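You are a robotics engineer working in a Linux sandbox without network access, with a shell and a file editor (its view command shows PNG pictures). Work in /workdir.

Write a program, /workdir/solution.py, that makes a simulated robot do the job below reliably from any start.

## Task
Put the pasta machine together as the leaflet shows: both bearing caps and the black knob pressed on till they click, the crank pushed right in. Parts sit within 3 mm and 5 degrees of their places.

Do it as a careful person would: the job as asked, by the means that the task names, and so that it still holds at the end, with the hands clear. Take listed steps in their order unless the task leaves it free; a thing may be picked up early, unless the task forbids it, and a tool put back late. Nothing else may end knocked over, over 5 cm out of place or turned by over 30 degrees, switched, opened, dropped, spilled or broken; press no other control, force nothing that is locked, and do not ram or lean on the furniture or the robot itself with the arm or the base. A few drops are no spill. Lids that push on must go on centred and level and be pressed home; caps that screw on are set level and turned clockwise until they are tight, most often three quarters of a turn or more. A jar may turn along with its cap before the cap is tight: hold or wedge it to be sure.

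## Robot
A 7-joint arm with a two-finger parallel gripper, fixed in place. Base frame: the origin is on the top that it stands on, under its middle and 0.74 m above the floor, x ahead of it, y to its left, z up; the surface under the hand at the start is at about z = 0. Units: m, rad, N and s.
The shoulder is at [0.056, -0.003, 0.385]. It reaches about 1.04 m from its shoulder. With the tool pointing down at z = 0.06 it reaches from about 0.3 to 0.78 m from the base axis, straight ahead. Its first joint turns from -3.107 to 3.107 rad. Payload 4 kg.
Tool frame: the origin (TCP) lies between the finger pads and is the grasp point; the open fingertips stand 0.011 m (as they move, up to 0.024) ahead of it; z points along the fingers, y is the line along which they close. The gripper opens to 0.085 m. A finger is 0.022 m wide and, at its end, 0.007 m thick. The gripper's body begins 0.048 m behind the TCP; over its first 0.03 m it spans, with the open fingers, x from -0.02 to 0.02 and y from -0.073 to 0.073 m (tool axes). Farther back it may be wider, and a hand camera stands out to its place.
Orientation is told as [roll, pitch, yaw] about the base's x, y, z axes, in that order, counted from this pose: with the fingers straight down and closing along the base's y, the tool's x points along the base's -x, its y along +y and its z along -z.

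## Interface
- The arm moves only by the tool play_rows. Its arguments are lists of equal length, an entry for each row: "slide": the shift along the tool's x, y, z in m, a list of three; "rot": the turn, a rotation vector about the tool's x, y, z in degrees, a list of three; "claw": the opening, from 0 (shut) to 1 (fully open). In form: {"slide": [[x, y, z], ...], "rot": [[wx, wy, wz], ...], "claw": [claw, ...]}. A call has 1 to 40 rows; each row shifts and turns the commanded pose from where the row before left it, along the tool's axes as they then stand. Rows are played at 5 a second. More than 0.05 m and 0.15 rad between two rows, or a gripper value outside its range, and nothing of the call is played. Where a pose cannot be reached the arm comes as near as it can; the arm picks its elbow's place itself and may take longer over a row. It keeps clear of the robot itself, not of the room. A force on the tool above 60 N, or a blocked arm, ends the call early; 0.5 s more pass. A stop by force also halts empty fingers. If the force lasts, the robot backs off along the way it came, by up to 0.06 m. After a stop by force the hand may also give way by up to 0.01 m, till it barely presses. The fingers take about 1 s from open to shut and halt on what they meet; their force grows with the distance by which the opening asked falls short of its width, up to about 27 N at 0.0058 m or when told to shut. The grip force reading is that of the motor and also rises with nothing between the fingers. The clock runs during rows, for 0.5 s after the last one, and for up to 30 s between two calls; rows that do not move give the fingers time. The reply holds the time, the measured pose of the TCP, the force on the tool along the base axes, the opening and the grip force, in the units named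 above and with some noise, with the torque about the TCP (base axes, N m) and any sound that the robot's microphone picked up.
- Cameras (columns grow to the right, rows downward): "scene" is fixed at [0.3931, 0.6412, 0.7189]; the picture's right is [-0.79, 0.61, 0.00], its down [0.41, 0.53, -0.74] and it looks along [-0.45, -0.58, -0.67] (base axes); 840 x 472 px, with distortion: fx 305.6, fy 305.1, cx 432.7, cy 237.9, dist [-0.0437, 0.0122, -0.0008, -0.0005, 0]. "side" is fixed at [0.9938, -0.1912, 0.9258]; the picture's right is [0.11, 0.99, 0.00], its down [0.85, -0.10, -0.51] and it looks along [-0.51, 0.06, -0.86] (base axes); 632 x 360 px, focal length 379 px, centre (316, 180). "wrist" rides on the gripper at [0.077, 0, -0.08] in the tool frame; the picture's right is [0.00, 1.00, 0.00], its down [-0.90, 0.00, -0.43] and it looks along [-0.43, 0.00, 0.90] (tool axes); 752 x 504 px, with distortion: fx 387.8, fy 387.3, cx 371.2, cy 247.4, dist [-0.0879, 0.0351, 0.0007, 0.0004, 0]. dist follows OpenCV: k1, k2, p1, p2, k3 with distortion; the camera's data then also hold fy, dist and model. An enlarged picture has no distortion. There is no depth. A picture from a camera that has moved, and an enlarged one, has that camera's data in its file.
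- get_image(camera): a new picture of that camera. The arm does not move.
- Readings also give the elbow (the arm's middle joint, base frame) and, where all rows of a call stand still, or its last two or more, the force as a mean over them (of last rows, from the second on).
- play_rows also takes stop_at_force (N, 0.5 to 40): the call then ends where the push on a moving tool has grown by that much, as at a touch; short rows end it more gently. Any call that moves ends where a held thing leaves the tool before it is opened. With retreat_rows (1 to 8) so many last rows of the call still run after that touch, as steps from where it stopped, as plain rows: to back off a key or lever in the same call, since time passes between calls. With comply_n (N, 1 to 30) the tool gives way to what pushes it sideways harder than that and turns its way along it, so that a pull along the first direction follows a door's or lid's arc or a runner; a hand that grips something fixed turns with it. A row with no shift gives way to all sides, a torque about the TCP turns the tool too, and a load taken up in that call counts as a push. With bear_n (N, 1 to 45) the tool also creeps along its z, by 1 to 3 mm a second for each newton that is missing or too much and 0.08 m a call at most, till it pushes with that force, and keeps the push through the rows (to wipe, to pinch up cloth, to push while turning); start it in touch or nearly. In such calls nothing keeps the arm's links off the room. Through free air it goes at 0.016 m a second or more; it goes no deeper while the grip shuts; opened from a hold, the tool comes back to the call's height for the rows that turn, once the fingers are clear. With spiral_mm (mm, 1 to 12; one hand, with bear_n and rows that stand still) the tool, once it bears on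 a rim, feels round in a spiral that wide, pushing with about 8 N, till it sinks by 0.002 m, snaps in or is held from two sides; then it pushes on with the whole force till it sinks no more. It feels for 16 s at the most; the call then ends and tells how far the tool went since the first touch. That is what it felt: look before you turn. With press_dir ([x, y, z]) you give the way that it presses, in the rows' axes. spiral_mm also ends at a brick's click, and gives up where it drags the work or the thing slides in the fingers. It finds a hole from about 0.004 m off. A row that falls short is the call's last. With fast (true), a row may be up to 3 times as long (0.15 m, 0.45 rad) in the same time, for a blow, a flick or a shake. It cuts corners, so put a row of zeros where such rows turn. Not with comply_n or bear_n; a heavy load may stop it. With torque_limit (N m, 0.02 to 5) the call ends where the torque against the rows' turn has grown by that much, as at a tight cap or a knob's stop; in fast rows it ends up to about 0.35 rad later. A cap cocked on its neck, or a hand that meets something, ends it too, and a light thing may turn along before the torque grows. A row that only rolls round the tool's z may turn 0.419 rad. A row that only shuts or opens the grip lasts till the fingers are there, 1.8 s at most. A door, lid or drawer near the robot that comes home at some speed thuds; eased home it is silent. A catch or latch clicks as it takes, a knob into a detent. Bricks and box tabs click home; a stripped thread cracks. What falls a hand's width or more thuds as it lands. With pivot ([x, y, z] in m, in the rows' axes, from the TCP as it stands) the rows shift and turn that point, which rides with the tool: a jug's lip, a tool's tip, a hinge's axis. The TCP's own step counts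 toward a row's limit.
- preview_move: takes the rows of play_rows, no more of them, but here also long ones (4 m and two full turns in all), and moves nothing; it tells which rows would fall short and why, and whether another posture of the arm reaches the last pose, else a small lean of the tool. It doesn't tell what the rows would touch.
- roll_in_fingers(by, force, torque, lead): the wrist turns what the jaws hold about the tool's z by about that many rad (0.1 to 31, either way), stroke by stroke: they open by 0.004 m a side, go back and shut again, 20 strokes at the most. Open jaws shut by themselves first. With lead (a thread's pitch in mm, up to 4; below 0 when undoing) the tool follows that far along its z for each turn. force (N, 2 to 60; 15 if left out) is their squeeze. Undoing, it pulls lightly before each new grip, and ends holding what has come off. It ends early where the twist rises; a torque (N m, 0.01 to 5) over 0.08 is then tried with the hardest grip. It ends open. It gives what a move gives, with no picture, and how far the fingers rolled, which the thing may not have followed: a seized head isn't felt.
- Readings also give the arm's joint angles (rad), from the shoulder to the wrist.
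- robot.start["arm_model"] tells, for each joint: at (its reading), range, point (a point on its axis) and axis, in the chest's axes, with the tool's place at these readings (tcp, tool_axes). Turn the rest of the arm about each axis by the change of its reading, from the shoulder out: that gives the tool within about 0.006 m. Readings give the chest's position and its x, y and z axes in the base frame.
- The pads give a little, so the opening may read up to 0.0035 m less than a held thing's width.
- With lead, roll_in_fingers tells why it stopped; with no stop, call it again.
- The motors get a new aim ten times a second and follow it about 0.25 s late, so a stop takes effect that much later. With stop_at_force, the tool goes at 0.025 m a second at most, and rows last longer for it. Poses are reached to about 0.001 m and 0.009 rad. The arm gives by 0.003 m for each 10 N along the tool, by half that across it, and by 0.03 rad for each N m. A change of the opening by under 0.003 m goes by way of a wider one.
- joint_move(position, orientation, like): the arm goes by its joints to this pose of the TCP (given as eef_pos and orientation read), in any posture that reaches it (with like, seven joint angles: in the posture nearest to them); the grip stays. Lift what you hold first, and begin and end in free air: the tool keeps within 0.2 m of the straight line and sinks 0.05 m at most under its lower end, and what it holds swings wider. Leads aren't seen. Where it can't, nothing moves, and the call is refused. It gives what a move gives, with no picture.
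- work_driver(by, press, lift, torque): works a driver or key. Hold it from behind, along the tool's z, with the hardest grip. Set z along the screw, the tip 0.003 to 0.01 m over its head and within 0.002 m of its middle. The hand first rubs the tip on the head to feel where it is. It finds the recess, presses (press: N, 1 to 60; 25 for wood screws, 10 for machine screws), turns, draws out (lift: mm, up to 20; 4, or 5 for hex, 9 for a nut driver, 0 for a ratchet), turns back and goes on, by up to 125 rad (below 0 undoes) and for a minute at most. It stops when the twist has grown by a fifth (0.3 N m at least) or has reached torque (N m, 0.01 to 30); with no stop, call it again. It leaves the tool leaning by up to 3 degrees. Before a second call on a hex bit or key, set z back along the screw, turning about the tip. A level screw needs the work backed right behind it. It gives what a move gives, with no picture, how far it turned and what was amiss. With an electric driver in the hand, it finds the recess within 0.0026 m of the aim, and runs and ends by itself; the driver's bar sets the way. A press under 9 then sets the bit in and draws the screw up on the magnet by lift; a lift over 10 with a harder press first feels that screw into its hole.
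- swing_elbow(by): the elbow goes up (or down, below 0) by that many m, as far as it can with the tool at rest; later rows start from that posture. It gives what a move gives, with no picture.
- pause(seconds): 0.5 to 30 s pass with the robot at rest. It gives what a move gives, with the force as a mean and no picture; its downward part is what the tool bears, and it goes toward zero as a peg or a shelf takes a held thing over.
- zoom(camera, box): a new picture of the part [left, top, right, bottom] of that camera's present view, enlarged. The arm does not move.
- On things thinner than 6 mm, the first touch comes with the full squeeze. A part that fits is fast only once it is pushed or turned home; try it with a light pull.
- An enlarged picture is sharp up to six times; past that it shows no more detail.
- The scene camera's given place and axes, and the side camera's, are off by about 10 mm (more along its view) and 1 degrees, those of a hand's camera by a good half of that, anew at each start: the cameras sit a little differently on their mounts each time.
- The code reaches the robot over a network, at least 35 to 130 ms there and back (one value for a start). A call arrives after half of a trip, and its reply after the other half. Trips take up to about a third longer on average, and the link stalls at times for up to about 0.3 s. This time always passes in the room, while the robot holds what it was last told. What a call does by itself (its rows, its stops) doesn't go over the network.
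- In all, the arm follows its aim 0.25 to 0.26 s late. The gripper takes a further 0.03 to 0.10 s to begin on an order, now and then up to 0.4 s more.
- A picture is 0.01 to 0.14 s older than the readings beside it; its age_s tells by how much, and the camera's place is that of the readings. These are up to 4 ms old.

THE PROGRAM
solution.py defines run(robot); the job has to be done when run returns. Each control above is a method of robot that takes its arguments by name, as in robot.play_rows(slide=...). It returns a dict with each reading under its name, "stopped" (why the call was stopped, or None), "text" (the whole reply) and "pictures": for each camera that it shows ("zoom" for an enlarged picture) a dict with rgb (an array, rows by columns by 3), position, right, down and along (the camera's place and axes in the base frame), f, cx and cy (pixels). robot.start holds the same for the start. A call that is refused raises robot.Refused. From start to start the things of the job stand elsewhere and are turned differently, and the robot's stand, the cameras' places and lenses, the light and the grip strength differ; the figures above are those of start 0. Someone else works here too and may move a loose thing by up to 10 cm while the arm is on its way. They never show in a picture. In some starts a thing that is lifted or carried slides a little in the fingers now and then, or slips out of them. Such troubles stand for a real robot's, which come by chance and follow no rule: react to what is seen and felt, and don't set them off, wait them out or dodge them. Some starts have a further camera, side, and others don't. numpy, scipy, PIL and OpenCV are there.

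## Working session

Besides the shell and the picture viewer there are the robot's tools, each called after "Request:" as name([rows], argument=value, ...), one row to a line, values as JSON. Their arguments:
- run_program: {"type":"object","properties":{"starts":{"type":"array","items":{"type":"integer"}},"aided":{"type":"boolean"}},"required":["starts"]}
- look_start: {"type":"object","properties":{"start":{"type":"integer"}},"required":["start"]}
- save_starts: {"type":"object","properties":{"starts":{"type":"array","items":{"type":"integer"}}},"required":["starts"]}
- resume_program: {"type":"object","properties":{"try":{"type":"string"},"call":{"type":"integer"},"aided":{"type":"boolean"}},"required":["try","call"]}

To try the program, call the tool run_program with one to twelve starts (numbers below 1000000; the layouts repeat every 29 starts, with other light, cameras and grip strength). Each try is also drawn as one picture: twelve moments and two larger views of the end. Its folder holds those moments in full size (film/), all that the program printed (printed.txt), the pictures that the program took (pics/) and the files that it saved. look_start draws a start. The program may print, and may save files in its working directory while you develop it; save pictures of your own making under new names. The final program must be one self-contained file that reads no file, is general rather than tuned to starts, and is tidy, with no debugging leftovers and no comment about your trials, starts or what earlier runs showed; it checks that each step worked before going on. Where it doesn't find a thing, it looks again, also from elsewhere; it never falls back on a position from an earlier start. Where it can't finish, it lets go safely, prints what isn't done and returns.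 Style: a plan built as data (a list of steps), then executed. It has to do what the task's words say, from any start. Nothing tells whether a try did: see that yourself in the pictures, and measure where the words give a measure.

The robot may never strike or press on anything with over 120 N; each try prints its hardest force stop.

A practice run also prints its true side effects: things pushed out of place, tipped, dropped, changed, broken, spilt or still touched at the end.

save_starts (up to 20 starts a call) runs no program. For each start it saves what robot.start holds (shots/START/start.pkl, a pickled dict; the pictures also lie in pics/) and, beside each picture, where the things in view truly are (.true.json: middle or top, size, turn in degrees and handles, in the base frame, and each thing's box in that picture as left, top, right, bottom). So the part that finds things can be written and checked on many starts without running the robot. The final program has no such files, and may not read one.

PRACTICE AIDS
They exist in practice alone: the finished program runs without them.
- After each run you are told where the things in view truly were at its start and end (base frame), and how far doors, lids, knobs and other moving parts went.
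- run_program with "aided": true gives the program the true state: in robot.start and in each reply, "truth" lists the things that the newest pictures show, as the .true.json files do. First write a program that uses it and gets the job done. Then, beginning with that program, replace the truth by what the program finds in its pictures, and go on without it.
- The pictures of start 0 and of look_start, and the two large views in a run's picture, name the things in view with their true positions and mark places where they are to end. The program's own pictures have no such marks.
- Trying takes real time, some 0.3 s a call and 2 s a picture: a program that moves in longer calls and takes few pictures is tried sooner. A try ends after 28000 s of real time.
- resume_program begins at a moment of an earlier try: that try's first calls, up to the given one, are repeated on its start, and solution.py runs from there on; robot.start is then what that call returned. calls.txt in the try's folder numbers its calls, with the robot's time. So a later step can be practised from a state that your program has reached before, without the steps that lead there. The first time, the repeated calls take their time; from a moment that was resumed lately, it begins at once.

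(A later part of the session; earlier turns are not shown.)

```bash
cd /workdir && sed -n 1,520p solution.py
```

```text
"""Puts the pasta machine together in the order of its leaflet.

Things are found by matching models of their edges to the hand camera's pictures.
Poses are 4 x 4 matrices in metres; the models' dimensions are written in millimetres.
"""
import contextlib
import functools
import itertools
from dataclasses import dataclass, replace

import cv2
import numpy as np
from numpy.linalg import inv, norm
from scipy.ndimage import convolve1d, gaussian_filter
from scipy.spatial import ConvexHull, cKDTree
from scipy.spatial.transform import Rotation

MM = 1e-3
X, Y, Z = 0, 1, 2
UP = np.array([0.0, 0.0, 1.0])


class Trouble(Exception):
    """Something did not go as planned."""


class Slip(Trouble):
    """A held part has left the fingers."""


class NoWay(Trouble):
    """A move cannot be made."""


class Missing(Trouble):
    """A part is nowhere to be seen."""


# ---------------------------------------------------------------- poses

def pose(place=(0, 0, 0), axes=np.eye(3)):
    T = np.eye(4)
    T[:3, :3], T[:3, 3] = axes, place
    return T


def shift(x=0.0, y=0.0, z=0.0):
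    return pose(np.array([x, y, z]) * MM)


def turn(axis, degrees):
    T, a, b = np.eye(4), (axis + 1) % 3, (axis + 2) % 3
    cos, sin = np.cos(np.radians(degrees)), np.sin(np.radians(degrees))
    T[a, a], T[a, b], T[b, a], T[b, b] = cos, -sin, sin, cos
    return T


def from_vector(v):
    """The pose with this shift and rotation vector, or a stack of such poses."""
    T = np.zeros((*v.shape[:-1], 4, 4))
    T[..., :3, :3], T[..., :3, 3], T[..., 3, 3] = Rotation.from_rotvec(v[..., 3:]).as_matrix(), v[..., :3], 1
    return T


def to_vector(T):
    return np.r_[T[:3, 3], Rotation.from_matrix(T[:3, :3]).as_rotvec()]


def carry(T, points):
    return points @ T[:3, :3].T + T[:3, 3]


def apart(A, B):
    """Distance in mm and angle in degrees between two poses."""
    v = to_vector(inv(A) @ B)
    return norm(v[:3]) / MM, np.degrees(norm(v[3:]))


def between(A, B, share):
    v = to_vector(inv(A) @ B)
    return A @ from_vector(v * share)


def bearing(direction):
    return np.degrees(np.arctan2(direction[Y], direction[X]))


def flat(T):
    """The pose on the table that has the same place and heading."""
    return pose(T[:3, 3] * [1, 1, 0]) @ turn(Z, bearing(T[:3, X]))


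def spread(x, y, z, roll, pitch, yaw):
    """Standard deviations of a pose, given in mm and degrees."""
    return np.r_[np.array([x, y, z]) * MM, np.radians([roll, pitch, yaw])]


def directions(count):
    """Unit vectors spread evenly over all directions."""
    z, around = 1 - (2 * np.arange(count) + 1) / count, np.arange(count) * np.pi * (3 - 5 ** 0.5)
    return np.c_[np.sqrt(1 - z * z)[:, None] * np.c_[np.cos(around), np.sin(around)], z]


def wrap(angle):
    return (angle + np.pi) % (2 * np.pi) - np.pi


# ---------------------------------------------------------------- shapes

def box(x0, x1, y0, y1, z0, z1, rounding=0.0):
    corners = np.array(list(itertools.product((x0, x1), (y0, y1), (z0, z1))), float)
    if not rounding:
        return corners
    fan = np.array([c for c in itertools.product(range(5), repeat=3) if sum(c) == 4], float)
    fan /= norm(fan, axis=1)[:, None]
    side = np.sign(corners - corners.mean(0))
    return (corners[:, None] + rounding * side[:, None] * (fan - 1)).reshape(-1, 3)


def ring(axis, a, b, at, radius):
    t = np.linspace(0, 2 * np.pi, 24, endpoint=False)
    return np.insert(np.c_[a + radius * np.cos(t), b + radius * np.sin(t)], axis, at, axis=1)


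def rod(axis, a, b, *profile):
    return np.vstack([ring(axis, a, b, at, radius) for at, radius in profile])


def both_ends(*solids):
    return [solid * [side, 1, 1] for solid in solids for side in (-1, 1)]


def both_sides(*solids):
    return [solid * [1, side, 1] for solid in solids for side in (-1, 1)]


def skin(solids, step=8.0):
    """Points over convex solids, for checking clearances."""
    points = []
    for solid in solids:
        corners = solid[::1 + len(solid) // 17]
        points += [np.linspace(a, b, int(norm(b - a) / step) + 2) for a, b in itertools.combinations(corners, 2)]
    points = np.vstack([*solids, *points])
    return points[np.unique(np.round(points / (step / 2)), axis=0, return_index=True)[1]] * MM


def planes_of(solid):
    faces = ConvexHull(solid * MM).equations
    return faces[np.unique(faces.round(5), axis=0, return_index=True)[1]]


def outside(planes, points):
    """About how far outside a convex solid each point is."""
    return (points @ planes[:, :3].T + planes[:, 3]).max(1)


def passage(planes, eye, rays):
    """Where rays from the eye enter and leave a convex solid, as shares of their length."""
    slope = rays @ planes[:, :3].T + 1e-12
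    cut = -(planes @ np.r_[eye, 1] + 1e-5) / slope
    return np.where(slope < 0, cut, 0).max(1), np.where(slope > 0, cut, np.inf).min(1)


class Shape:
    """Convex solids less a hollow, with their edges and outlines on their faces. `painted` solids show the colour."""

    def __init__(self, colour, solids, outlines=(), painted=None, hollow=None, creased=True):
        self.colour, self.solids = colour, solids
        self.planes, self.hollow = [planes_of(solid) for solid in solids], None if hollow is None else planes_of(hollow)
        self.paint = skin([solid - np.clip(0.5 * (solid - solid.mean(0)), -5, 5) for solid in painted or solids])
        edges = []
        for index, points in enumerate(solids):
            hull = ConvexHull(points * MM)
            faces = hull.equations
            for f, neighbours in enumerate(hull.neighbors):
                for corner, g in enumerate(neighbours):
                    if g > f and faces[f, :3] @ faces[g, :3] < 0.9999:
                        ends = hull.points[np.delete(hull.simplices[f], corner)]
                        edges.append((*ends, faces[f], faces[g], index))
        for points, normal in outlines:
            face = np.r_[normal, -points[0] @ normal * MM]
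            edges += [(a * MM, b * MM, face, face, -1) for a, b in zip(points, np.roll(points, 1, 0))]
        self.start, self.end, self.left, self.right, self.owner = map(np.array, zip(*edges))
        self.sharp = creased & (np.sum(self.left[:, :3] * self.right[:, :3], 1) < 0.8) | (self.owner < 0)
        self.skin = skin(solids)
        self.boxes = np.array([[points.min(0), points.max(0)] for points in solids]) * MM
        self.corners = box(*np.c_[self.boxes[:, 0].min(0), self.boxes[:, 1].max(0)].ravel())
        self.middle = self.corners.mean(0)
        self.hull = np.vstack(solids)[ConvexHull(np.vstack(solids)).vertices] * MM

    def sight(self, eye, points, owner=None):
        """What share of the way from the eye to each point is clear of the shape, all in the shape's own axes."""
        rays, clear = points - eye, np.ones(len(points))
        for index, (planes, limits) in enumerate(zip(self.planes, self.boxes)):
            slab = (limits[:, None] - eye) / (rays + 1e-12)
            near = np.flatnonzero(slab.min(0).max(1) < np.minimum(slab.max(0).min(1), clear))
            if owner is not None:
                near = near[owner[near] != index]
            enter, leave = passage(planes, eye, rays[near])
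            if self.hollow is not None:
                into, out = passage(self.hollow, eye, rays[near])
                enter = np.where((into <= enter) & (enter < out), out, enter)
            clear[near] = np.where(enter < np.minimum(leave, clear[near]), enter, clear[near])
        return clear

    def hides(self, eye, points, owner=None):
        return (1 - self.sight(eye, points, owner)) * norm(points - eye, axis=1) > 0.4 * MM

    def visible_edges(self, eye, step):
        """Points along the edges that the eye sees, their directions, and which are contours."""
        left, right = self.left @ np.r_[eye, 1] > 0, self.right @ np.r_[eye, 1] > 0
        seen = np.flatnonzero((left ^ right) | (left & right & self.sharp))
        lengths = norm(self.end[seen] - self.start[seen], axis=1)
        total = np.cumsum(lengths)
        at = np.arange(step / 2, total[-1], step)
        i = np.searchsorted(total, at)
        edge = seen[i]
        along = (self.end[edge] - self.start[edge]) / lengths[i, None]
        points = self.end[edge] - along * (total[i] - at)[:, None]
        free = ~self.hides(eye, points, self.owner[edge])
        return points[free], along[free], (left ^ right)[edge][free]

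    def distance(self, points, limit):
        """About how near the points come to the shape, up to `limit`."""
        points = points[np.all((points > self.corners[0] - limit) & (points < self.corners[-1] + limit), 1)]
        for planes, (low, high) in zip(self.planes, self.boxes):
            beyond = np.maximum(low - points, points - high)
            to_box = norm(np.maximum(beyond, 0), axis=1) + np.minimum(beyond.max(1), 0)
            near = to_box < limit
            if near.any():
                gaps = np.maximum(to_box[near], outside(planes, points[near]))
                if self.hollow is not None:
                    gaps = np.maximum(gaps, -outside(self.hollow, points[near]))
                limit = min(limit, gaps.min())
        return limit


def frame_shape():
    """The origin is on the table between the cheeks; +x is the crank's side and -y the front."""
    cheek = [box(76.3, 92, -35.8, 35.8, 10.1, 65.9), box(76.3, 92, -8.1, 8.1, 65.9, 114.7),
             *both_sides(box(76.3, 92, 18.9, 35.8, 65.9, 114.7)), box(91.9, 100.9, -37.6, 37.6, 9.9, 114.7, 2.7)]
    red = [box(-142.7, -100.4, -21.8, 21.8, 50, 94.6, 4), *both_ends(*cheek)]
    base, rail = box(-104.8, 104.8, -99.6, 59.6, 0, 10.1, 2.1), box(-59.6, 59.6, 29.1, 32.9, 9, 11.8, 1.3)
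    knob_pin = rod(Z, -125, 0, (94.6, 3.9), (105, 3.9), (106.6, 3.1))
    socket = rod(X, -13.5, 95, (100.9, 13), (124.3, 13), (125, 11.8))
    bracket, front_pin = box(79.5, 98.8, -83.8, -35.8, 52.9, 65), rod(Z, 89, -72, (65, 3.9), (80.7, 3.9), (82.9, 2.8))
    steel = [base, *both_sides(rail), knob_pin, socket, *both_ends(bracket, front_pin)]
    label = np.array([[-44.9, -93, 10.1], [44.9, -93, 10.1], [44.9, -77.2, 10.1], [-44.9, -77.2, 10.1]])
    return Shape('red', red + steel, [(label, UP), (ring(X, -13.5, 95, 125, 5.2), np.eye(3)[X])], painted=red)


def tray_shape():
    def level(z, radius):
        corner = ring(Z, 0, 0, z, radius)[:7] + [68.3, 22.5, 0]
        return np.vstack([corner, corner[::-1] * [-1, 1, 1], corner * [-1, -1, 1], corner[::-1] * [1, -1, 1]])
    body = np.vstack([level(0, 2.4), level(0.9, 4.3), level(2.8, 5.3), level(18.7, 5.3), level(19.7, 4.7)])
    return Shape('green', [body], [(level(19.7, 2.9), UP)], hollow=np.vstack([level(2.4, 2.9), level(99, 2.9)]))


def scraper_shape():
    blade = np.vstack([box(-74, 74, -8, 8, 0, 10), box(-74, 74, -2.4, 2.4, 0, 16.4)])
    block = np.vstack([box(76.6, 90.8, -4.8, 4.8, 1.5, 23.9), box(76.6, 90.8, -3.4, 3.4, 0, 1.5)])
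    return Shape('pale', [blade, *both_ends(box(74, 76.6, -4.5, 4.5, 1.5, 13.8), block)])


def roller_shape():
    return Shape('pale', [rod(X, 0, 0, (-74.6, 12.5), (74.6, 12.5)),
                          *both_ends(rod(X, 0, 0, (74.6, 4.9), (88.9, 4.9), (90.8, 3.9)))])


def cap_shape():
    leg = np.vstack([box(-7, 7, 8.8, 18.2, 2.9, 13.9), box(-7, 7, 10, 16.9, 0, 2.9)])
    return Shape('black', [box(-7.6, 7.6, -26.8, 26.8, 13.9, 29.9, 1.3), *both_sides(leg),
                           rod(Z, 0, 0, (29.9, 3.8), (39.8, 3.8), (41.9, 2.6))])


def hopper_shape():
    slope = ((17.9, 0), (26.9, 45.9))
    side = np.array([[x, y - wall, z] for x in (-69.1, 69.1) for y, z in slope for wall in (0, 2.7)])
    end = np.array([[x, y * s, z] for x in (69.1, 71.9) for y, z in slope for s in (-1, 1)])
    holes = [(hole, UP) for hole in both_ends(ring(Z, 84.1, 0, 23.7, 4.5))]
    return Shape('pale', [*both_sides(side), *both_ends(end, box(71.9, 95, -12, 12, 18.2, 23.7))], holes)


def lid_shape():
    return Shape('orange', [box(-72.8, 72.8, -27.7, 27.7, 7.2, 10.4), box(-67.5, 67.5, -20.6, 20.6, 0, 7.2),
                            rod(Z, 0, 0, (10.4, 7.7), (17.2, 7.7)),
                            rod(Z, 0, 0, (17.2, 7.7), (19.6, 10.9), (30.6, 10.9), (32, 10.2))])


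def noodle_shape():
    holes = [(hole, side * UP) for z, side in ((32.5, 1), (25, -1)) for hole in both_ends(ring(Z, 88.9, 0, z, 4.6))]
    red = both_ends(box(66.5, 74.8, -23.7, 23.7, 0, 50.6, 2.8))
    steel = [box(-66.5, 66.5, -21.3, 21.3, 20, 35.8), *both_sides(box(-67, 67, 21.3, 24, 0, 44.5)),
             *both_ends(box(74.8, 99.8, -10.9, 10.9, 25, 32.5))]
    return Shape('red', red + steel, holes, painted=both_ends(box(66.5, 74.8, -23.7, 23.7, 40, 50.6)))


def crank_shape():
    """The tip is at the origin, the shaft lies along +x and the arm along +y."""
    def bend(x, y, start):
        angles = np.linspace(start, start + 90, 5)
        return np.vstack([carry(pose((x, y, 0)) @ turn(Z, angle), ring(Y, 5.2, 0, 0, 4.9)) for angle in angles])
    steel = [rod(X, 0, 0, (0, 3.9), (0.9, 4.9), (54, 4.9)), rod(Y, 55.8, 0, (2, 4.9), (66, 4.9)),
             rod(X, 67.9, 0, (58, 4.9), (69, 4.9)), bend(50.6, 5.2, -90), bend(61, 62.7, 90)]
    handle = rod(X, 67.9, 0, (68.4, 7.8), (101.6, 11), (124.2, 9.1), (125.6, 7.8))
    return Shape('pale', [*steel, handle], painted=steel, creased=False)


def knob_shape():
    return Shape('black', [rod(Z, 0, 0, (0, 16), (18.4, 16), (19.6, 15.3))], 3 * [(ring(Z, 0, 0, 0, 4.1), -UP)])


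def roller_rest_shape():
    posts = both_sides(box(47, 63, 13.5, 19.5, 7.6, 13.3), box(47, 63, 40.5, 46.5, 7.6, 13.3))
    return Shape('wood', [box(-47, 47, -6, 6, 0, 7.6), *both_ends(box(47, 63, -55, 55, 0, 7.6), *posts)])


def leaflet_shape():
    """A card that leans back on a prop; the origin is the middle of its foot."""
    def strip(x0, x1, low, high):
        return np.array([[x, 153 * up + back, 265 * up] for x in (x0, x1) for up in (low, high) for back in (0, 2)])
    prism = np.array([[x, y, z] for x in (-210, 210) for y, z in ((0, 0), (153, 265), (193, 0))])
    return Shape('pale', [prism], painted=[strip(-210, 210, 0, 0.04), *both_ends(strip(195, 210, 0, 1))])


def stand_shape():
    """The robot's own foot, plate and pole."""
    return Shape('black', [box(-96, 118, -134, 218, 66, 98), rod(Z, 0, 40, (0, 110), (66, 110)),
                           rod(Z, 60, 0, (98, 50), (440, 50)), rod(Z, -56, 178, (98, 32), (1200, 32))])


def finger_reach(gap):
    """How far the fingertips stand ahead of the TCP at this opening; both in mm."""
    return min(24.0, np.sqrt(57 ** 2 - (gap / 2 - 5) ** 2) - 32)


def hand_solids(gap):
    """The fingers with their linkage, the hand's body, its camera and the wrist, in tool axes."""
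    def slab(half_width, *outline):
        return np.array([[x, y, z] for x in (-half_width, half_width) for y, z in outline])
    y, tip = gap / 2, finger_reach(gap)
    finger = slab(11, (y, tip), (y + 7, tip), (y + 13, tip - 30), (y + 13, tip - 38), (y, tip - 38))
    knuckle = slab(14, (y, tip - 38), (y + 15, tip - 34), (y + 32, tip - 48), (y + 32, tip - 57))
    outer = slab(17, (y + 19, tip - 51), (y + 32, tip - 51), (69, tip - 97), (55, tip - 106))
    inner = slab(19.5, (y + 2, tip - 42), (y + 13, tip - 42), (19, -78), (7, -78))
    return [*both_sides(finger, knuckle, outer, inner), box(-30, 30, -40, 40, -110, -63),
            box(-60, -30, -21, 21, -122, -76), box(66, 100, -18, 18, -110, -74),
            box(40, 92, -46, 46, -172, -140), rod(Z, 0, 0, (-350, 47), (-110, 45))]


# ---------------------------------------------------------------- matching shapes to pictures

CAMERA_AT, CAMERA_TILT = np.array([77, 0, -80]) * MM, 25.4
BORDER = 20

# How far a pose may be off: in the axes of the table, of the hand, and of a part's seat.
STANDING_STILL, ON_TABLE = spread(1, 1, 0.05, 0.01, 0.01, 0.4), spread(6, 6, 0.2, 0.1, 0.1, 4)
HELD_STILL = spread(0.5, 0.5, 0.3, 0.4, 0.3, 0.4)
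SLIDING, ROLLING = spread(5, 0.7, 5, 1.5, 8, 1.5), spread(4, 0.7, 4, 9, 6, 2.5)
SITTING, ASKEW, DANGLING = spread(1, 1, 1, 1, 1, 1), spread(4, 4, 6, 4, 4, 4), spread(5, 1, 1, 9, 1.5, 2.5)


class Picture:
    """A picture of the hand's camera, freed of distortion. `mount` corrects the camera's stated pose."""

    def __init__(self, data, tool, gap, mount):
        u, _, v = np.linalg.svd(np.array([data['right'], data['down'], data['along']]).T)
        self.stated = pose(carry(tool, CAMERA_AT), u @ v)
        self.pose = self.stated @ mount
        fx, fy = data['f'], data.get('fy', data['f'])
        lens = np.array([[fx, 0, data['cx'] - 0.5], [0, fy, data['cy'] - 0.5], [0, 0, 1]])
        self.lens = lens + BORDER * np.outer([1, 1, 0], [0, 0, 1])
        height, width, _ = np.shape(data['rgb'])
        self.size = np.array([width, height]) + 2 * BORDER
        distortion = np.array(data.get('dist', [0.0] * 5))
        x, y = cv2.initUndistortRectifyMap(lens, distortion, None, self.lens, self.size, cv2.CV_32F)
        self.rgb = cv2.remap(np.asarray(data['rgb']), x, y, cv2.INTER_LANCZOS4, borderMode=cv2.BORDER_REPLICATE)
        self.tones = cv2.GaussianBlur(np.sqrt(self.rgb.astype(np.float32) * 255), (0, 0), 0.8)
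        self.free = np.pad(np.uint8((x > 3) & (x < width - 4) & (y > 3) & (y < height - 4))[3:-3, 3:-3], 3)
        for solid in hand_solids(gap)[:8]:
            self.blank(carry(tool, solid * MM))

    @property
    def eye(self):
        return self.pose[:3, 3]

    @property
    def matrix(self):
        return self.lens @ inv(self.pose)[:3]

    def project(self, points):
        q = carry(self.matrix, points)
        return np.clip(q[..., :2] / np.maximum(q[..., 2:], MM), -5000, 5000)

    def blank(self, corners):
        """Leaves out the part of the picture that a convex solid covers."""
        outline = cv2.convexHull(self.project(corners).astype(np.int32))
        cv2.fillConvexPoly(self.free, outline, 0)
        cv2.polylines(self.free, [outline], True, 0, 13)

    def cover(self, shape, T):
        """The pixels that a shape at this pose covers."""
        mask = np.zeros_like(self.free)
        for solid in shape.solids:
            corners = carry(T, solid * MM)
            if ((corners - self.eye) @ self.pose[:3, 2]).min() > 0.02:
                cv2.fillConvexPoly(mask, cv2.convexHull(np.rint(self.project(corners)).astype(np.int32)), 1)
        return mask

    def depth(self, things):
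        """For each pixel, how far ahead of the camera the table or one of the things is; and where it is a thing."""
        u, v = np.meshgrid(*(np.arange(1.5, size, 4) for size in self.size))
        rays = np.c_[u.ravel(), v.ravel(), np.ones(u.size)] @ inv(self.matrix[:, :3]).T
        table = self.eye[Z] / np.maximum(-rays[:, Z], self.eye[Z])
        nearest = np.min([shape.sight(carry(inv(T), self.eye), carry(inv(T), self.eye + rays))
                          for shape, T in things], 0)
        table, nearest = (cv2.resize(np.float32(a).reshape(u.shape), self.size, interpolation=cv2.INTER_NEAREST)
                          for a in (table, nearest))
        return np.minimum(table, nearest), nearest < table

    def lookup(self, image, pixels, *layer):
        u = np.clip(np.rint(pixels).astype(int), 0, self.size - 1)
        return image[(*layer, u[..., 1], u[..., 0])]

    def edges_across(self, pixels, normals, reach):
        """Clearness and exact offset of the edges met at each half pixel along the normals."""
        steps = np.arange(-reach - 1, reach + 1.01, 0.5)
        profile = 0
        for side in (-2, -1, 0, 1, 2):
            line = pixels + side * normals[:, ::-1] * [-1, 1]
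            at = (line[:, None] + steps[:, None] * normals[:, None]).astype(np.float32)
            profile = profile + cv2.remap(self.tones, at, None, cv2.INTER_LINEAR, borderMode=cv2.BORDER_REPLICATE) / 5
        slope = norm(profile[:, 2:] - profile[:, :-2], axis=2)
        before, here, after = slope[:, :-2], slope[:, 1:-1], slope[:, 2:]
        strength = np.where((here >= before) & (here > after), here, 0) ** 2
        beside = 0.25 * (before - after) / np.minimum(before - 2 * here + after, -1e-6)
        return strength / (strength + 6 ** 2), steps[2:-2] + np.clip(beside, -0.25, 0.25)


def outline_in(picture, shape, T, others, step):
    """The shape's edge points that are in plain view, in base axes."""
    points, along, contour = shape.visible_edges(carry(inv(T), picture.eye), step)
    points, along = carry(T, points), along @ T[:3, :3].T
    seen = picture.lookup(picture.free, picture.project(points)) > 0
    for other, where in others:
        back = inv(where)
        seen[seen] = ~other.hides(carry(back, picture.eye), carry(back, points[seen]))
    if seen.sum() < 10:
        raise Trouble('it is out of sight')
    return points[seen], along[seen], contour[seen]


class Match:
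    """The edges that a picture shows within `reach` pixels of where a shape's edges should be."""

    def __init__(self, picture, shape, T, others, reach):
        scale = picture.lens[0, 0] / norm(picture.eye - carry(T, shape.middle))
        self.points, along, contour = outline_in(picture, shape, T, others, 5 / scale)
        self.worth = np.where(contour, 1, 0.4)
        pixels = picture.project(self.points)
        gradient = np.stack([picture.project(self.points + 1e-5 * axis) - pixels for axis in np.eye(3)], 2) / 1e-5
        tangent = np.einsum('nij,nj->ni', gradient, along)
        normal = tangent[:, ::-1] * [-1, 1] / (norm(tangent, axis=1)[:, None] + 1e-9)
        self.pull = np.einsum('ni,nij->nj', normal, gradient)
        self.clear, self.offsets = picture.edges_across(pixels, normal, reach)
        self.hit = ((self.clear > 0.2) & (np.abs(self.offsets) < max(1.2, 0.5 * MM * scale))).any(1)
        self.support = np.average(self.hit, weights=self.worth)
        self.evidence = self.worth @ (self.hit - np.where(contour, 0.5, 0.3))

    def backing(self, axes):
        """The support by the edges that fix a shift along x, or along y, whichever is less."""
        weights = self.worth[:, None] * (self.pull @ axes[:3, :2]) ** 2
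        return (self.hit @ weights / weights.sum(0)).min()

    def rows(self, axes):
        """How far each edge point moves in the picture as the shape shifts along and turns about these axes."""
        return np.c_[self.pull @ axes[:3, :3], np.cross(self.points - axes[:3, 3], self.pull) @ axes[:3, :3]]


def align(matches, rows, doubt, state, trials, blurs):
    """The step that best lays the edge points on edges, reached from each of the trial steps."""
    clear, offsets, worth = map(np.concatenate, zip(*((match.clear, match.offsets, match.worth) for match in matches)))
    point, middle = np.arange(len(rows)), clear.shape[1] // 2
    for blur in blurs:
        kernel = np.exp(-0.5 * (np.arange(-6 * int(blur + 1), 6 * int(blur + 1) + 1) / (2 * blur)) ** 2)
        mass, moment = (convolve1d(a, kernel, axis=1, mode='constant') for a in (clear, clear * offsets))
        for _ in range(5):
            at = np.clip(np.rint(2 * trials @ rows.T).astype(int) + middle, 0, 2 * middle)
            found = mass[point, at] + 1e-9
            weight = worth * found / (found + 0.3) / (1 + blur) ** 2
            normal = (rows.T * weight[:, None]) @ rows + np.diag(doubt ** -2.0)
            pull = (weight * moment[point, at] / found) @ rows - state / doubt ** 2
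            trials = np.linalg.solve(normal, pull[..., None])[..., 0]
    fitness = np.log(found + 0.3) @ worth - 2 * np.sum(((state + trials) / doubt) ** 2, 1)
    return trials[np.argmax(fitness)]


def refine(pictures, shape, T, others, axes, doubt, wide=True):
    """Moves the pose, within `doubt` about the given axes, till the edges match. Gives pose and support."""
    random, change = np.random.default_rng(0), np.eye(4)
    rounds = [(40, 80, 1.0, (4, 2.5, 1.5)), (14, 30, 0.3, (2.5, 1.5, 1))] if wide else []
    for reach, count, share, blurs in rounds + [(6, 1, 0, (1.5, 1)), (4, 1, 0, (1, 0.7))]:
        matches = [Match(picture, shape, axes @ change @ inv(axes) @ T, others, reach) for picture in pictures]
        trials = random.normal(size=(count, 6)) * doubt * share
        trials[0] = 0
        rows = np.vstack([match.rows(axes) for match in matches])
        change = from_vector(align(matches, rows, doubt, to_vector(change), trials, blurs)) @ change
    return axes @ change @ inv(axes) @ T, np.mean([match.support for match in matches])


def confirm(pictures, shape, T, others, axes, little, much):
    """The pose refined within `little` doubt, unless one within `much` fits better: the farther off, the more so."""
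    near, near_support = refine(pictures, shape, T, others, axes, little, wide=False)
    far, far_support = refine(pictures, shape, T, others, axes, much)
    distance, angle = apart(near @ inv(T) @ axes, far @ inv(T) @ axes)
    if 1.05 - far_support < 0.9 * np.exp(-(distance + 0.7 * angle) / 16) * (1.05 - near_support):
        return far, far_support
    return near, near_support
```

Request:
run_program(starts=[400,401,402,403,404,405,406,407,408,409,410,412])

```text
start 400: the program ran to its end; ended at 1296 s after 755 calls; force stops 0; side effects: none; picture: runs/038_start400/film.png
truly, at the start (base frame, m): crumb tray middle [0.364, 0.118, 0.01], turned 143.0 degrees; scraper middle [0.751, -0.24, 0.012], turned 121.0 degrees; steel roller middle [0.665, -0.343, 0.02], turned 22.0 degrees; scraper middle [0.716, -0.288, 0.012], turned 135.0 degrees; steel roller middle [0.609, -0.366, 0.02], turned 22.0 degrees; hopper middle [0.563, -0.473, 0.023], turned 139.0 degrees; hopper lid middle [0.324, 0.034, 0.017], turned 131.0 degrees; noodle attachment middle [0.206, 0.028, 0.026], turned 125.0 degrees; crank middle [0.167, -0.266, 0.009], turned 132.0 degrees; bearing cap middle [0.568, -0.051, 0.021], turned -117.0 degrees; bearing cap middle [0.501, -0.018, 0.021], turned -136.0 degrees; gap knob middle [0.629, -0.114, 0.01], turned -61.0 degrees; pasta machine frame middle [0.455, -0.172, 0.058], turned 135.0 degrees; roller rest middle [0.638, -0.354, 0.007], turned 112.0 degrees; leaflet middle [0.369, -0.529, 0.133], turned 143.0 degrees
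truly, at the end (base frame, m): crumb tray middle [0.435, -0.181, 0.02], turned 135.0 degrees; scraper middle [0.444, -0.17, 0.078], turned 135.0 degrees; steel roller middle [0.444, -0.171, 0.095], turned -135.0 degrees; scraper middle [0.425, -0.19, 0.078], turned 135.0 degrees; steel roller middle [0.425, -0.19, 0.095], turned 45.0 degrees; hopper middle [0.434, -0.18, 0.136], turned 135.0 degrees; hopper lid middle [0.435, -0.18, 0.169], turned -45.0 degrees; noodle attachment middle [0.486, -0.13, 0.066], turned 135.0 degrees; crank middle [0.329, -0.056, 0.056], turned 135.0 degrees; bearing cap middle [0.376, -0.121, 0.122], turned 135.0 degrees; bearing cap middle [0.494, -0.239, 0.122], turned 135.0 degrees; gap knob middle [0.523, -0.268, 0.105], turned -91.0 degrees; pasta machine frame middle [0.455, -0.172, 0.058], turned 135.0 degrees
crumb tray between the rails: it is not where it was
noodle attachment onto the front pins: it is not to be seen at its place
crank right into its socket: it is not where it was
The pasta machine is put together.

start 401: the program ran to its end; ended at 1058 s after 621 calls; force stops 0; side effects: none; picture: runs/038_start401/film.png
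truly, at the start (base frame, m): crumb tray middle [0.374, 0.122, 0.01], turned 140.0 degrees; scraper middle [0.759, -0.249, 0.012], turned 146.0 degrees; steel roller middle [0.678, -0.37, 0.02], turned 56.0 degrees; scraper middle [0.698, -0.279, 0.012], turned 129.0 degrees; steel roller middle [0.644, -0.419, 0.02], turned 56.0 degrees; hopper middle [0.547, -0.439, 0.023], turned 134.0 degrees; hopper lid middle [0.315, 0.045, 0.017], turned 146.0 degrees; noodle attachment middle [0.191, 0.03, 0.026], turned 133.0 degrees; crank middle [0.179, -0.116, 0.009], turned 130.0 degrees; bearing cap middle [0.562, -0.054, 0.021], turned -158.0 degrees; bearing cap middle [0.513, 0.018, 0.021], turned -123.0 degrees; gap knob middle [0.662, -0.165, 0.01], turned -43.0 degrees
truly, at the end (base frame, m): crumb tray middle [0.436, -0.18, 0.02], turned -45.0 degrees; scraper middle [0.444, -0.17, 0.078], turned 135.0 degrees; steel roller middle [0.444, -0.17, 0.095], turned -135.0 degrees; scraper middle [0.425, -0.189, 0.078], turned 135.0 degrees; steel roller middle [0.425, -0.19, 0.095], turned 45.0 degrees; hopper middle [0.435, -0.18, 0.136], turned 135.0 degrees; hopper lid middle [0.435, -0.181, 0.169], turned 135.0 degrees; noodle attachment middle [0.485, -0.129, 0.066], turned 135.0 degrees; crank middle [0.33, -0.055, 0.056], turned 135.0 degrees; bearing cap middle [0.376, -0.121, 0.122], turned 135.0 degrees; bearing cap middle [0.494, -0.24, 0.122], turned 135.0 degrees; gap knob middle [0.523, -0.269, 0.105], turned -72.0 degrees; pasta machine frame middle [0.455, -0.172, 0.058], turned 135.0 degrees
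crumb tray between the rails: it slipped out of the fingers
lid onto the hopper: it is not where it was
The pasta machine is put together.

start 402: the program ran to its end; ended at 979 s after 627 calls; force stops 0; side effects: none; picture: runs/038_start402/film.png
truly, at the start (base frame, m): crumb tray middle [0.355, 0.138, 0.01], turned 135.0 degrees; scraper middle [0.757, -0.218, 0.012], turned 135.0 degrees; steel roller middle [0.664, -0.357, 0.02], turned 51.0 degrees; scraper middle [0.692, -0.286, 0.012], turned 144.0 degrees; steel roller middle [0.626, -0.404, 0.02], turned 51.0 degrees; hopper middle [0.574, -0.475, 0.023], turned 131.0 degrees; hopper lid middle [0.29, 0.082, 0.017], turned 135.0 degrees; noodle attachment middle [0.231, -0.013, 0.026], turned 134.0 degrees; crank middle [0.22, -0.196, 0.009], turned 154.0 degrees; bearing cap middle [0.594, -0.089, 0.021], turned -133.0 degrees; bearing cap middle [0.475, -0.014, 0.021], turned -132.0 degrees; gap knob middle [0.623, -0.16, 0.01], turned -44.0 degrees; pasta machine frame middle [0.455, -0.173, 0.058], turned 135.0 degrees
truly, at the end (base frame, m): crumb tray middle [0.435, -0.18, 0.02], turned -45.0 degrees; scraper middle [0.444, -0.171, 0.078], turned 135.0 degrees; steel roller middle [0.445, -0.172, 0.095], turned -135.0 degrees; scraper middle [0.425, -0.19, 0.078], turned 135.0 degrees; steel roller middle [0.425, -0.19, 0.095], turned 45.0 degrees; hopper middle [0.435, -0.18, 0.136], turned 135.0 degrees; hopper lid middle [0.435, -0.18, 0.169], turned -45.0 degrees; noodle attachment middle [0.485, -0.129, 0.066], turned 135.0 degrees; crank middle [0.329, -0.055, 0.056], turned 135.0 degrees; bearing cap middle [0.375, -0.121, 0.122], turned 136.0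 degrees; bearing cap middle [0.494, -0.24, 0.122], turned 135.0 degrees; gap knob middle [0.523, -0.269, 0.105], turned -71.0 degrees; pasta machine frame middle [0.455, -0.173, 0.058], turned 135.0 degrees
hopper onto the pins of the caps: it slipped out of the fingers
The pasta machine is put together.

start 403: the program ran to its end; ended at 803 s after 593 calls; force stops 0; side effects: none; picture: runs/038_start403/film.png
truly, at the start (base frame, m): crumb tray middle [0.416, 0.075, 0.01], turned 127.0 degrees; scraper middle [0.787, -0.269, 0.012], turned 139.0 degrees; steel roller middle [0.709, -0.361, 0.02], turned 45.0 degrees; scraper middle [0.722, -0.284, 0.012], turned 140.0 degrees; steel roller middle [0.667, -0.403, 0.02], turned 45.0 degrees; hopper middle [0.542, -0.502, 0.023], turned 135.0 degrees; hopper lid middle [0.309, 0.046, 0.017], turned 147.0 degrees; noodle attachment middle [0.209, 0.0, 0.026], turned 140.0 degrees; crank middle [0.221, -0.195, 0.009], turned 117.0 degrees; bearing cap middle [0.607, -0.082, 0.021], turned -144.0 degrees; bearing cap middle [0.507, -0.072, 0.021], turned -138.0 degrees; gap knob middle [0.599, -0.281, 0.01], turned -79.0 degrees
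truly, at the end (base frame, m): crumb tray middle [0.434, -0.18, 0.02], turned 135.0 degrees; scraper middle [0.445, -0.171, 0.078], turned -45.0 degrees; steel roller middle [0.444, -0.171, 0.095], turned -135.0 degrees; scraper middle [0.425, -0.19, 0.078], turned 135.0 degrees; steel roller middle [0.425, -0.19, 0.095], turned 45.0 degrees; hopper middle [0.435, -0.179, 0.136], turned 135.0 degrees; hopper lid middle [0.435, -0.179, 0.169], turned -45.0 degrees; noodle attachment middle [0.485, -0.129, 0.066], turned 135.0 degrees; crank middle [0.328, -0.056, 0.056], turned 135.0 degrees; bearing cap middle [0.376, -0.121, 0.122], turned 135.0 degrees; bearing cap middle [0.494, -0.24, 0.122], turned 135.0 degrees; gap knob middle [0.523, -0.269, 0.105], turned -109.0 degrees; pasta machine frame middle [0.455, -0.172, 0.058], turned 135.0 degrees
The pasta machine is put together.

start 404: the program ran to its end; ended at 1320 s after 721 calls; force stops 0; side effects: none; picture: runs/038_start404/film.png
truly, at the start (base frame, m): crumb tray middle [0.409, 0.073, 0.01], turned 146.0 degrees; scraper middle [0.762, -0.236, 0.012], turned 135.0 degrees; steel roller middle [0.688, -0.368, 0.02], turned 44.0 degrees; scraper middle [0.726, -0.268, 0.012], turned 145.0 degrees; steel roller middle [0.645, -0.41, 0.02], turned 44.0 degrees; hopper middle [0.518, -0.421, 0.023], turned 136.0 degrees; hopper lid middle [0.297, 0.049, 0.017], turned 129.0 degrees; noodle attachment middle [0.205, 0.01, 0.026], turned 137.0 degrees; crank middle [0.171, -0.169, 0.009], turned 158.0 degrees; bearing cap middle [0.548, -0.1, 0.021], turned -137.0 degrees; bearing cap middle [0.532, -0.024, 0.021], turned -139.0 degrees; gap knob middle [0.607, -0.141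, 0.01], turned -55.0 degrees; pasta machine frame middle [0.455, -0.173, 0.058], turned 135.0 degrees
truly, at the end (base frame, m): crumb tray middle [0.435, -0.18, 0.02], turned -45.0 degrees; scraper middle [0.445, -0.171, 0.078], turned -45.0 degrees; steel roller middle [0.444, -0.171, 0.095], turned -135.0 degrees; scraper middle [0.426, -0.191, 0.078], turned 135.0 degrees; steel roller middle [0.425, -0.19, 0.095], turned 45.0 degrees; hopper middle [0.435, -0.181, 0.136], turned 135.0 degrees; hopper lid middle [0.435, -0.181, 0.169], turned -45.0 degrees; noodle attachment middle [0.486, -0.13, 0.066], turned 135.0 degrees; crank middle [0.329, -0.056, 0.056], turned 135.0 degrees; bearing cap middle [0.375, -0.121, 0.122], turned 135.0 degrees; bearing cap middle [0.494, -0.24, 0.122], turned 136.0 degrees; gap knob middle [0.523, -0.269, 0.105], turned -85.0 degrees; pasta machine frame middle [0.455, -0.173, 0.058], turned 135.0 degrees
rear scraper into its slots: it slipped out of the fingers
front scraper into its slots: it slipped out of the fingers
front scraper into its slots: it slipped out of the fingers
The pasta machine is put together.

start 405: the program ran to its end; ended at 925 s after 604 calls; force stops 0; side effects: none; picture: runs/038_start405/film.png
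truly, at the start (base frame, m): crumb tray middle [0.397, 0.168, 0.01], turned 134.0 degrees; scraper middle [0.797, -0.208, 0.012], turned 125.0 degrees; steel roller middle [0.707, -0.333, 0.02], turned 44.0 degrees; scraper middle [0.719, -0.265, 0.012], turned 131.0 degrees; steel roller middle [0.664, -0.375, 0.02], turned 44.0 degrees; hopper middle [0.594, -0.41, 0.023], turned 135.0 degrees; hopper lid middle [0.354, 0.046, 0.017], turned 134.0 degrees; noodle attachment middle [0.217, 0.061, 0.026], turned 140.0 degrees; crank middle [0.177, -0.189, 0.009], turned 163.0 degrees; bearing cap middle [0.623, -0.072, 0.021], turned -105.0 degrees; bearing cap middle [0.475, 0.044, 0.021], turned -156.0 degrees; gap knob middle [0.691, -0.1, 0.01], turned -79.0 degrees
truly, at the end (base frame, m): crumb tray middle [0.471, -0.145, 0.02], turned 135.0 degrees; scraper middle [0.48, -0.136, 0.078], turned -45.0 degrees; steel roller middle [0.48, -0.134, 0.095], turned -135.0 degrees; scraper middle [0.46, -0.154, 0.078], turned 135.0 degrees; steel roller middle [0.46, -0.154, 0.095], turned 45.0 degrees; hopper middle [0.47, -0.144, 0.136], turned 135.0 degrees; hopper lid middle [0.47, -0.144, 0.169], turned 135.0 degrees; noodle attachment middle [0.521, -0.094, 0.066], turned 135.0 degrees; crank middle [0.365, -0.02, 0.056], turned 135.0 degrees; bearing cap middle [0.411, -0.085, 0.122], turned 135.0 degrees; bearing cap middle [0.53, -0.204, 0.122], turned 135.0 degrees; gap knob middle [0.559, -0.233, 0.105], turned -109.0 degrees; pasta machine frame middle [0.491, -0.137, 0.058], turned 135.0 degrees
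crumb tray between the rails: it is not where it was
The pasta machine is put together.

start 406: the program ran to its end; ended at 1189 s after 627 calls; force stops 0; side effects: none; picture: runs/038_start406/film.png
truly, at the start (base frame, m): crumb tray middle [0.391, 0.101, 0.01], turned 142.0 degrees; scraper middle [0.745, -0.231, 0.012], turned 124.0 degrees; steel roller middle [0.66, -0.338, 0.02], turned 40.0 degrees; scraper middle [0.703, -0.27, 0.012], turned 138.0 degrees; steel roller middle [0.615, -0.376, 0.02], turned 40.0 degrees; hopper middle [0.582, -0.459, 0.023], turned 129.0 degrees; hopper lid middle [0.325, 0.04, 0.017], turned 143.0 degrees; noodle attachment middle [0.223, 0.017, 0.026], turned 130.0 degrees; crank middle [0.187, -0.269, 0.009], turned 138.0 degrees; bearing cap middle [0.545, -0.098, 0.021], turned -151.0 degrees; bearing cap middle [0.571, -0.031, 0.021], turned -151.0 degrees; gap knob middle [0.623, -0.089, 0.01], turned -47.0 degrees
truly, at the end (base frame, m): crumb tray middle [0.427, -0.187, 0.02], turned -44.0 degrees; scraper middle [0.437, -0.177, 0.078], turned 136.0 degrees; steel roller middle [0.436, -0.177, 0.095], turned -134.0 degrees; scraper middle [0.418, -0.196, 0.078], turned 136.0 degrees; steel roller middle [0.418, -0.197, 0.095], turned 46.0 degrees; hopper middle [0.427, -0.187, 0.136], turned 136.0 degrees; hopper lid middle [0.427, -0.186, 0.169], turned -44.0 degrees; noodle attachment middle [0.477, -0.136, 0.066], turned 136.0 degrees; crank middle [0.319, -0.064, 0.056], turned 136.0 degrees; bearing cap middle [0.487, -0.245, 0.122], turned 136.0 degrees; bearing cap middle [0.367, -0.128, 0.122], turned 136.0 degrees; gap knob middle [0.517, -0.274, 0.105], turned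 -77.0 degrees; pasta machine frame middle [0.447, -0.179, 0.058], turned 136.0 degrees
noodle attachment onto the front pins: it slipped out of the fingers
crank right into its socket: there is no way to hold it
The pasta machine is put together.

start 407: the program ran to its end; ended at 1928 s after 987 calls; force stops 0; side effects: none; picture: runs/038_start407/film.png
truly, at the start (base frame, m): crumb tray middle [0.405, 0.116, 0.01], turned 133.0 degrees; scraper middle [0.76, -0.251, 0.012], turned 130.0 degrees; steel roller middle [0.678, -0.342, 0.02], turned 45.0 degrees; scraper middle [0.727, -0.302, 0.012], turned 129.0 degrees; steel roller middle [0.635, -0.384, 0.02], turned 45.0 degrees; hopper middle [0.559, -0.495, 0.023], turned 150.0 degrees; hopper lid middle [0.296, 0.062, 0.017], turned 133.0 degrees; noodle attachment middle [0.19, 0.026, 0.026], turned 129.0 degrees; crank middle [0.158, -0.159, 0.009], turned 129.0 degrees; bearing cap middle [0.579, -0.044, 0.021], turned -148.0 degrees; bearing cap middle [0.502, -0.039, 0.021], turned -140.0 degrees; gap knob middle [0.612, -0.154, 0.01], turned -25.0 degrees; pasta machine frame middle [0.455, -0.172, 0.058], turned 135.0 degrees
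truly, at the end (base frame, m): crumb tray middle [0.436, -0.18, 0.02], turned 135.0 degrees; scraper middle [0.445, -0.17, 0.078], turned -45.0 degrees; steel roller middle [0.444, -0.171, 0.095], turned -135.0 degrees; scraper middle [0.426, -0.191, 0.078], turned -45.0 degrees; steel roller middle [0.425, -0.19, 0.095], turned 45.0 degrees; hopper middle [0.435, -0.18, 0.136], turned 135.0 degrees; hopper lid middle [0.435, -0.18, 0.169], turned -45.0 degrees; noodle attachment middle [0.486, -0.13, 0.066], turned 135.0 degrees; crank middle [0.33, -0.055, 0.056], turned 135.0 degrees; bearing cap middle [0.376, -0.121, 0.122], turned 135.0 degrees; bearing cap middle [0.494, -0.24, 0.122], turned 135.0 degrees; gap knob middle [0.523, -0.269, 0.105], turned -52.0 degrees; pasta machine frame middle [0.455, -0.172, 0.058], turned 135.0 degrees
crumb tray between the rails: it slipped out of the fingers
rear scraper into its slots: it slipped out of the fingers
rear scraper into its slots: it slipped out of the fingers
rear roller into its slots: it does not sit in its place
right bearing cap on till it clicks: it slipped out of the fingers
The pasta machine is put together.

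start 408: the program ran to its end; ended at 1144 s after 727 calls; force stops 0; side effects: none; picture: runs/038_start408/film.png
truly, at the start (base frame, m): crumb tray middle [0.358, 0.158, 0.01], turned 138.0 degrees; scraper middle [0.754, -0.272, 0.012], turned 131.0 degrees; steel roller middle [0.689, -0.342, 0.02], turned 42.0 degrees; scraper middle [0.716, -0.288, 0.012], turned 135.0 degrees; steel roller middle [0.644, -0.382, 0.02], turned 42.0 degrees; hopper middle [0.537, -0.459, 0.023], turned 148.0 degrees; hopper lid middle [0.292, 0.069, 0.017], turned 135.0 degrees; noodle attachment middle [0.23, 0.018, 0.026], turned 139.0 degrees; crank middle [0.182, -0.157, 0.009], turned 139.0 degrees; bearing cap middle [0.617, -0.086, 0.021], turned -163.0 degrees; bearing cap middle [0.515, -0.006, 0.021], turned -113.0 degrees; gap knob middle [0.637, -0.185, 0.01], turned -69.0 degrees
truly, at the end (base frame, m): crumb tray middle [0.435, -0.179, 0.02], turned -45.0 degrees; scraper middle [0.444, -0.17, 0.078], turned -45.0 degrees; steel roller middle [0.444, -0.171, 0.095], turned -135.0 degrees; scraper middle [0.425, -0.19, 0.078], turned 135.0 degrees; steel roller middle [0.425, -0.19, 0.095], turned 45.0 degrees; hopper middle [0.435, -0.18, 0.136], turned 135.0 degrees; hopper lid middle [0.435, -0.179, 0.169], turned -45.0 degrees; noodle attachment middle [0.485, -0.129, 0.066], turned 135.0 degrees; crank middle [0.329, -0.056, 0.056], turned 135.0 degrees; bearing cap middle [0.376, -0.121, 0.122], turned 135.0 degrees; bearing cap middle [0.494, -0.24, 0.122], turned 135.0 degrees; gap knob middle [0.523, -0.268, 0.105], turned -99.0 degrees; pasta machine frame middle [0.455, -0.172, 0.058], turned 135.0 degrees
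noodle attachment onto the front pins: it is not to be seen at its place
The pasta machine is put together.

start 409: the program ran to its end; ended at 807 s after 582 calls; force stops 0; side effects: none; picture: runs/038_start409/film.png
truly, at the start (base frame, m): crumb tray middle [0.342, 0.151, 0.01], turned 125.0 degrees; scraper middle [0.781, -0.273, 0.012], turned 149.0 degrees; steel roller middle [0.666, -0.322, 0.02], turned 48.0 degrees; scraper middle [0.718, -0.297, 0.012], turned 134.0 degrees; steel roller middle [0.625, -0.366, 0.02], turned 48.0 degrees; hopper middle [0.599, -0.474, 0.023], turned 128.0 degrees; hopper lid middle [0.331, 0.029, 0.017], turned 131.0 degrees; noodle attachment middle [0.238, 0.003, 0.026], turned 133.0 degrees; crank middle [0.137, -0.2, 0.009], turned 144.0 degrees; bearing cap middle [0.554, -0.072, 0.021], turned -129.0 degrees; bearing cap middle [0.438, 0.029, 0.021], turned -147.0 degrees; gap knob middle [0.645, -0.112, 0.01], turned -47.0 degrees; pasta machine frame middle [0.455, -0.172, 0.058], turned 135.0 degrees; roller rest middle [0.646, -0.344, 0.007], turned 138.0 degrees; leaflet middle [0.399, -0.563, 0.133], turned 128.0 degrees
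truly, at the end (base frame, m): crumb tray middle [0.435, -0.181, 0.02], turned -45.0 degrees; scraper middle [0.445, -0.171, 0.078], turned -45.0 degrees; steel roller middle [0.444, -0.171, 0.095], turned -135.0 degrees; scraper middle [0.426, -0.191, 0.078], turned 135.0 degrees; steel roller middle [0.425, -0.19, 0.095], turned 45.0 degrees; hopper middle [0.435, -0.18, 0.136], turned 135.0 degrees; hopper lid middle [0.435, -0.18, 0.169], turned 135.0 degrees; noodle attachment middle [0.485, -0.129, 0.066], turned 135.0 degrees; crank middle [0.329, -0.056, 0.056], turned 135.0 degrees; bearing cap middle [0.376, -0.121, 0.122], turned 135.0 degrees; bearing cap middle [0.494, -0.24, 0.122], turned 135.0 degrees; gap knob middle [0.523, -0.269, 0.105], turned -78.0 degrees; pasta machine frame middle [0.455, -0.172, 0.058], turned 135.0 degrees
The pasta machine is put together.

start 410: the program ran to its end; ended at 779 s after 561 calls; force stops 0; side effects: none; picture: runs/038_start410/film.png
truly, at the start (base frame, m): crumb tray middle [0.377, 0.093, 0.01], turned 136.0 degrees; scraper middle [0.78, -0.253, 0.012], turned 137.0 degrees; steel roller middle [0.658, -0.342, 0.02], turned 43.0 degrees; scraper middle [0.73, -0.277, 0.012], turned 134.0 degrees; steel roller middle [0.614, -0.383, 0.02], turned 43.0 degrees; hopper middle [0.584, -0.46, 0.023], turned 134.0 degrees; hopper lid middle [0.326, 0.016, 0.017], turned 133.0 degrees; noodle attachment middle [0.25, -0.024, 0.026], turned 134.0 degrees; crank middle [0.198, -0.252, 0.009], turned 135.0 degrees; bearing cap middle [0.565, -0.051, 0.021], turned -137.0 degrees; bearing cap middle [0.466, -0.011, 0.021], turned -145.0 degrees; gap knob middle [0.616, -0.089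, 0.01], turned -25.0 degrees; pasta machine frame middle [0.455, -0.173, 0.058], turned 135.0 degrees; roller rest middle [0.637, -0.362, 0.007], turned 133.0 degrees; leaflet middle [0.441, -0.561, 0.133], turned 140.0 degrees
truly, at the end (base frame, m): crumb tray middle [0.435, -0.18, 0.02], turned -45.0 degrees; scraper middle [0.445, -0.171, 0.078], turned -45.0 degrees; steel roller middle [0.445, -0.172, 0.095], turned -135.0 degrees; scraper middle [0.425, -0.19, 0.078], turned 135.0 degrees; steel roller middle [0.425, -0.19, 0.095], turned 45.0 degrees; hopper middle [0.434, -0.18, 0.136], turned 135.0 degrees; hopper lid middle [0.435, -0.18, 0.169], turned -45.0 degrees; noodle attachment middle [0.485, -0.129, 0.066], turned 135.0 degrees; crank middle [0.329, -0.056, 0.056], turned 135.0 degrees; bearing cap middle [0.375, -0.121, 0.122], turned 135.0 degrees; bearing cap middle [0.494, -0.24, 0.122], turned 135.0 degrees; gap knob middle [0.523, -0.269, 0.105], turned -55.0 degrees; pasta machine frame middle [0.455, -0.173, 0.058], turned 135.0 degrees
The pasta machine is put together.

start 412: the program ran to its end; ended at 742 s after 530 calls; force stops 0; side effects: none; picture: runs/038_start412/film.png
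truly, at the start (base frame, m): crumb tray middle [0.211, 0.336, 0.01], turned -170.0 degrees; scraper middle [0.693, 0.378, 0.012], turned 179.0 degrees; steel roller middle [0.687, 0.227, 0.02], turned 98.0 degrees; scraper middle [0.687, 0.311, 0.012], turned 169.0 degrees; steel roller middle [0.696, 0.168, 0.02], turned 98.0 degrees; hopper middle [0.622, 0.039, 0.023], turned 177.0 degrees; hopper lid middle [0.122, 0.251, 0.017], turned -180.0 degrees; noodle attachment middle [0.192, 0.157, 0.026], turned 167.0 degrees; crank middle [0.286, -0.025, 0.009], turned -148.0 degrees; bearing cap middle [0.47, 0.345, 0.021], turned -118.0 degrees; bearing cap middle [0.352, 0.318, 0.021], turned -76.0 degrees; gap knob middle [0.54, 0.356, 0.01], turned -4.0 degrees; pasta machine frame middle [0.444, 0.2, 0.058], turned -180.0 degrees; roller rest middle [0.692, 0.198, 0.007], turned -172.0 degrees
truly, at the end (base frame, m): crumb tray middle [0.436, 0.181, 0.02], turned -180.0 degrees; scraper middle [0.434, 0.194, 0.078], turned -180.0 degrees; steel roller middle [0.435, 0.193, 0.095], turned -90.0 degrees; scraper middle [0.435, 0.166, 0.078], turned -180.0 degrees; steel roller middle [0.435, 0.166, 0.095], turned 90.0 degrees; hopper middle [0.435, 0.18, 0.136], turned -180.0 degrees; hopper lid middle [0.435, 0.181, 0.169], turned -180.0 degrees; noodle attachment middle [0.435, 0.252, 0.066], turned 180.0 degrees; crank middle [0.272, 0.193, 0.056], turned -180.0 degrees; bearing cap middle [0.351, 0.18, 0.122], turned 180.0 degrees; bearing cap middle [0.519, 0.18, 0.122], turned 180.0 degrees; gap knob middle [0.56, 0.18, 0.105], turned -41.0 degrees; pasta machine frame middle [0.444, 0.2, 0.058], turned -180.0 degrees
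The pasta machine is put together.
```

```bash
cd /workdir && cp solution.py tmp/final_038.py && cp -r src src_v5 && ls runs/038_start406 && cat runs/038_start406/printed.txt && ls runs/038_start406/pics | wc -l && head -5 runs/038_start406/calls.txt && cat tmp/sh.py tmp/ss.py; grep -h "frame" -A0 runs/*start0/printed.txt | head -3
```

```text
calls.txt
film
film.png
pics
printed.txt
solution.py
noodle attachment onto the front pins: it slipped out of the fingers
crank right into its socket: there is no way to hold it
The pasta machine is put together.
336
1 1.0 s play_rows
2 5.3 s joint_move
3 9.6 s joint_move
4 9.8 s get_image
5 13.9 s joint_move
import sys,glob,cv2,numpy as np
d='/workdir/runs/%s_start%s'%(sys.argv[1].split('_')[0],sys.argv[1].split('_')[1].replace('start',''))
ims=[cv2.imread('%s/o%03d.jpg'%(d,int(a))) for a in sys.argv[2:]]
ims=[cv2.resize(i,(752,504)) for i in ims]
while len(ims)%2: ims.append(ims[0]*0)
cv2.imwrite('/workdir/tmp/a.png',np.vstack([np.hstack(ims[i:i+2]) for i in range(0,len(ims),2)]))
import re,glob,collections,sys,numpy as np
D=collections.defaultdict(list)
for f in sorted(glob.glob('runs/0*/log.txt')):
    if int(f[5:8])<int(sys.argv[1]): continue
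    for l in open(f):
        m=re.match(r'\s*(\d+) \d+s (held|seated|look) ([a-z ]+)<.*?> (?:#\d+ )+([\d.]+)',l)
        if m: D[m[3],m[2]].append(float(m[4]))
for n in sorted({k[0] for k in D}): print('%18s'%n,*['%s %s'%(w,np.round(np.percentile(D[n,w],[0,10,50]),2)) for w in ('look','held','seated')])
```

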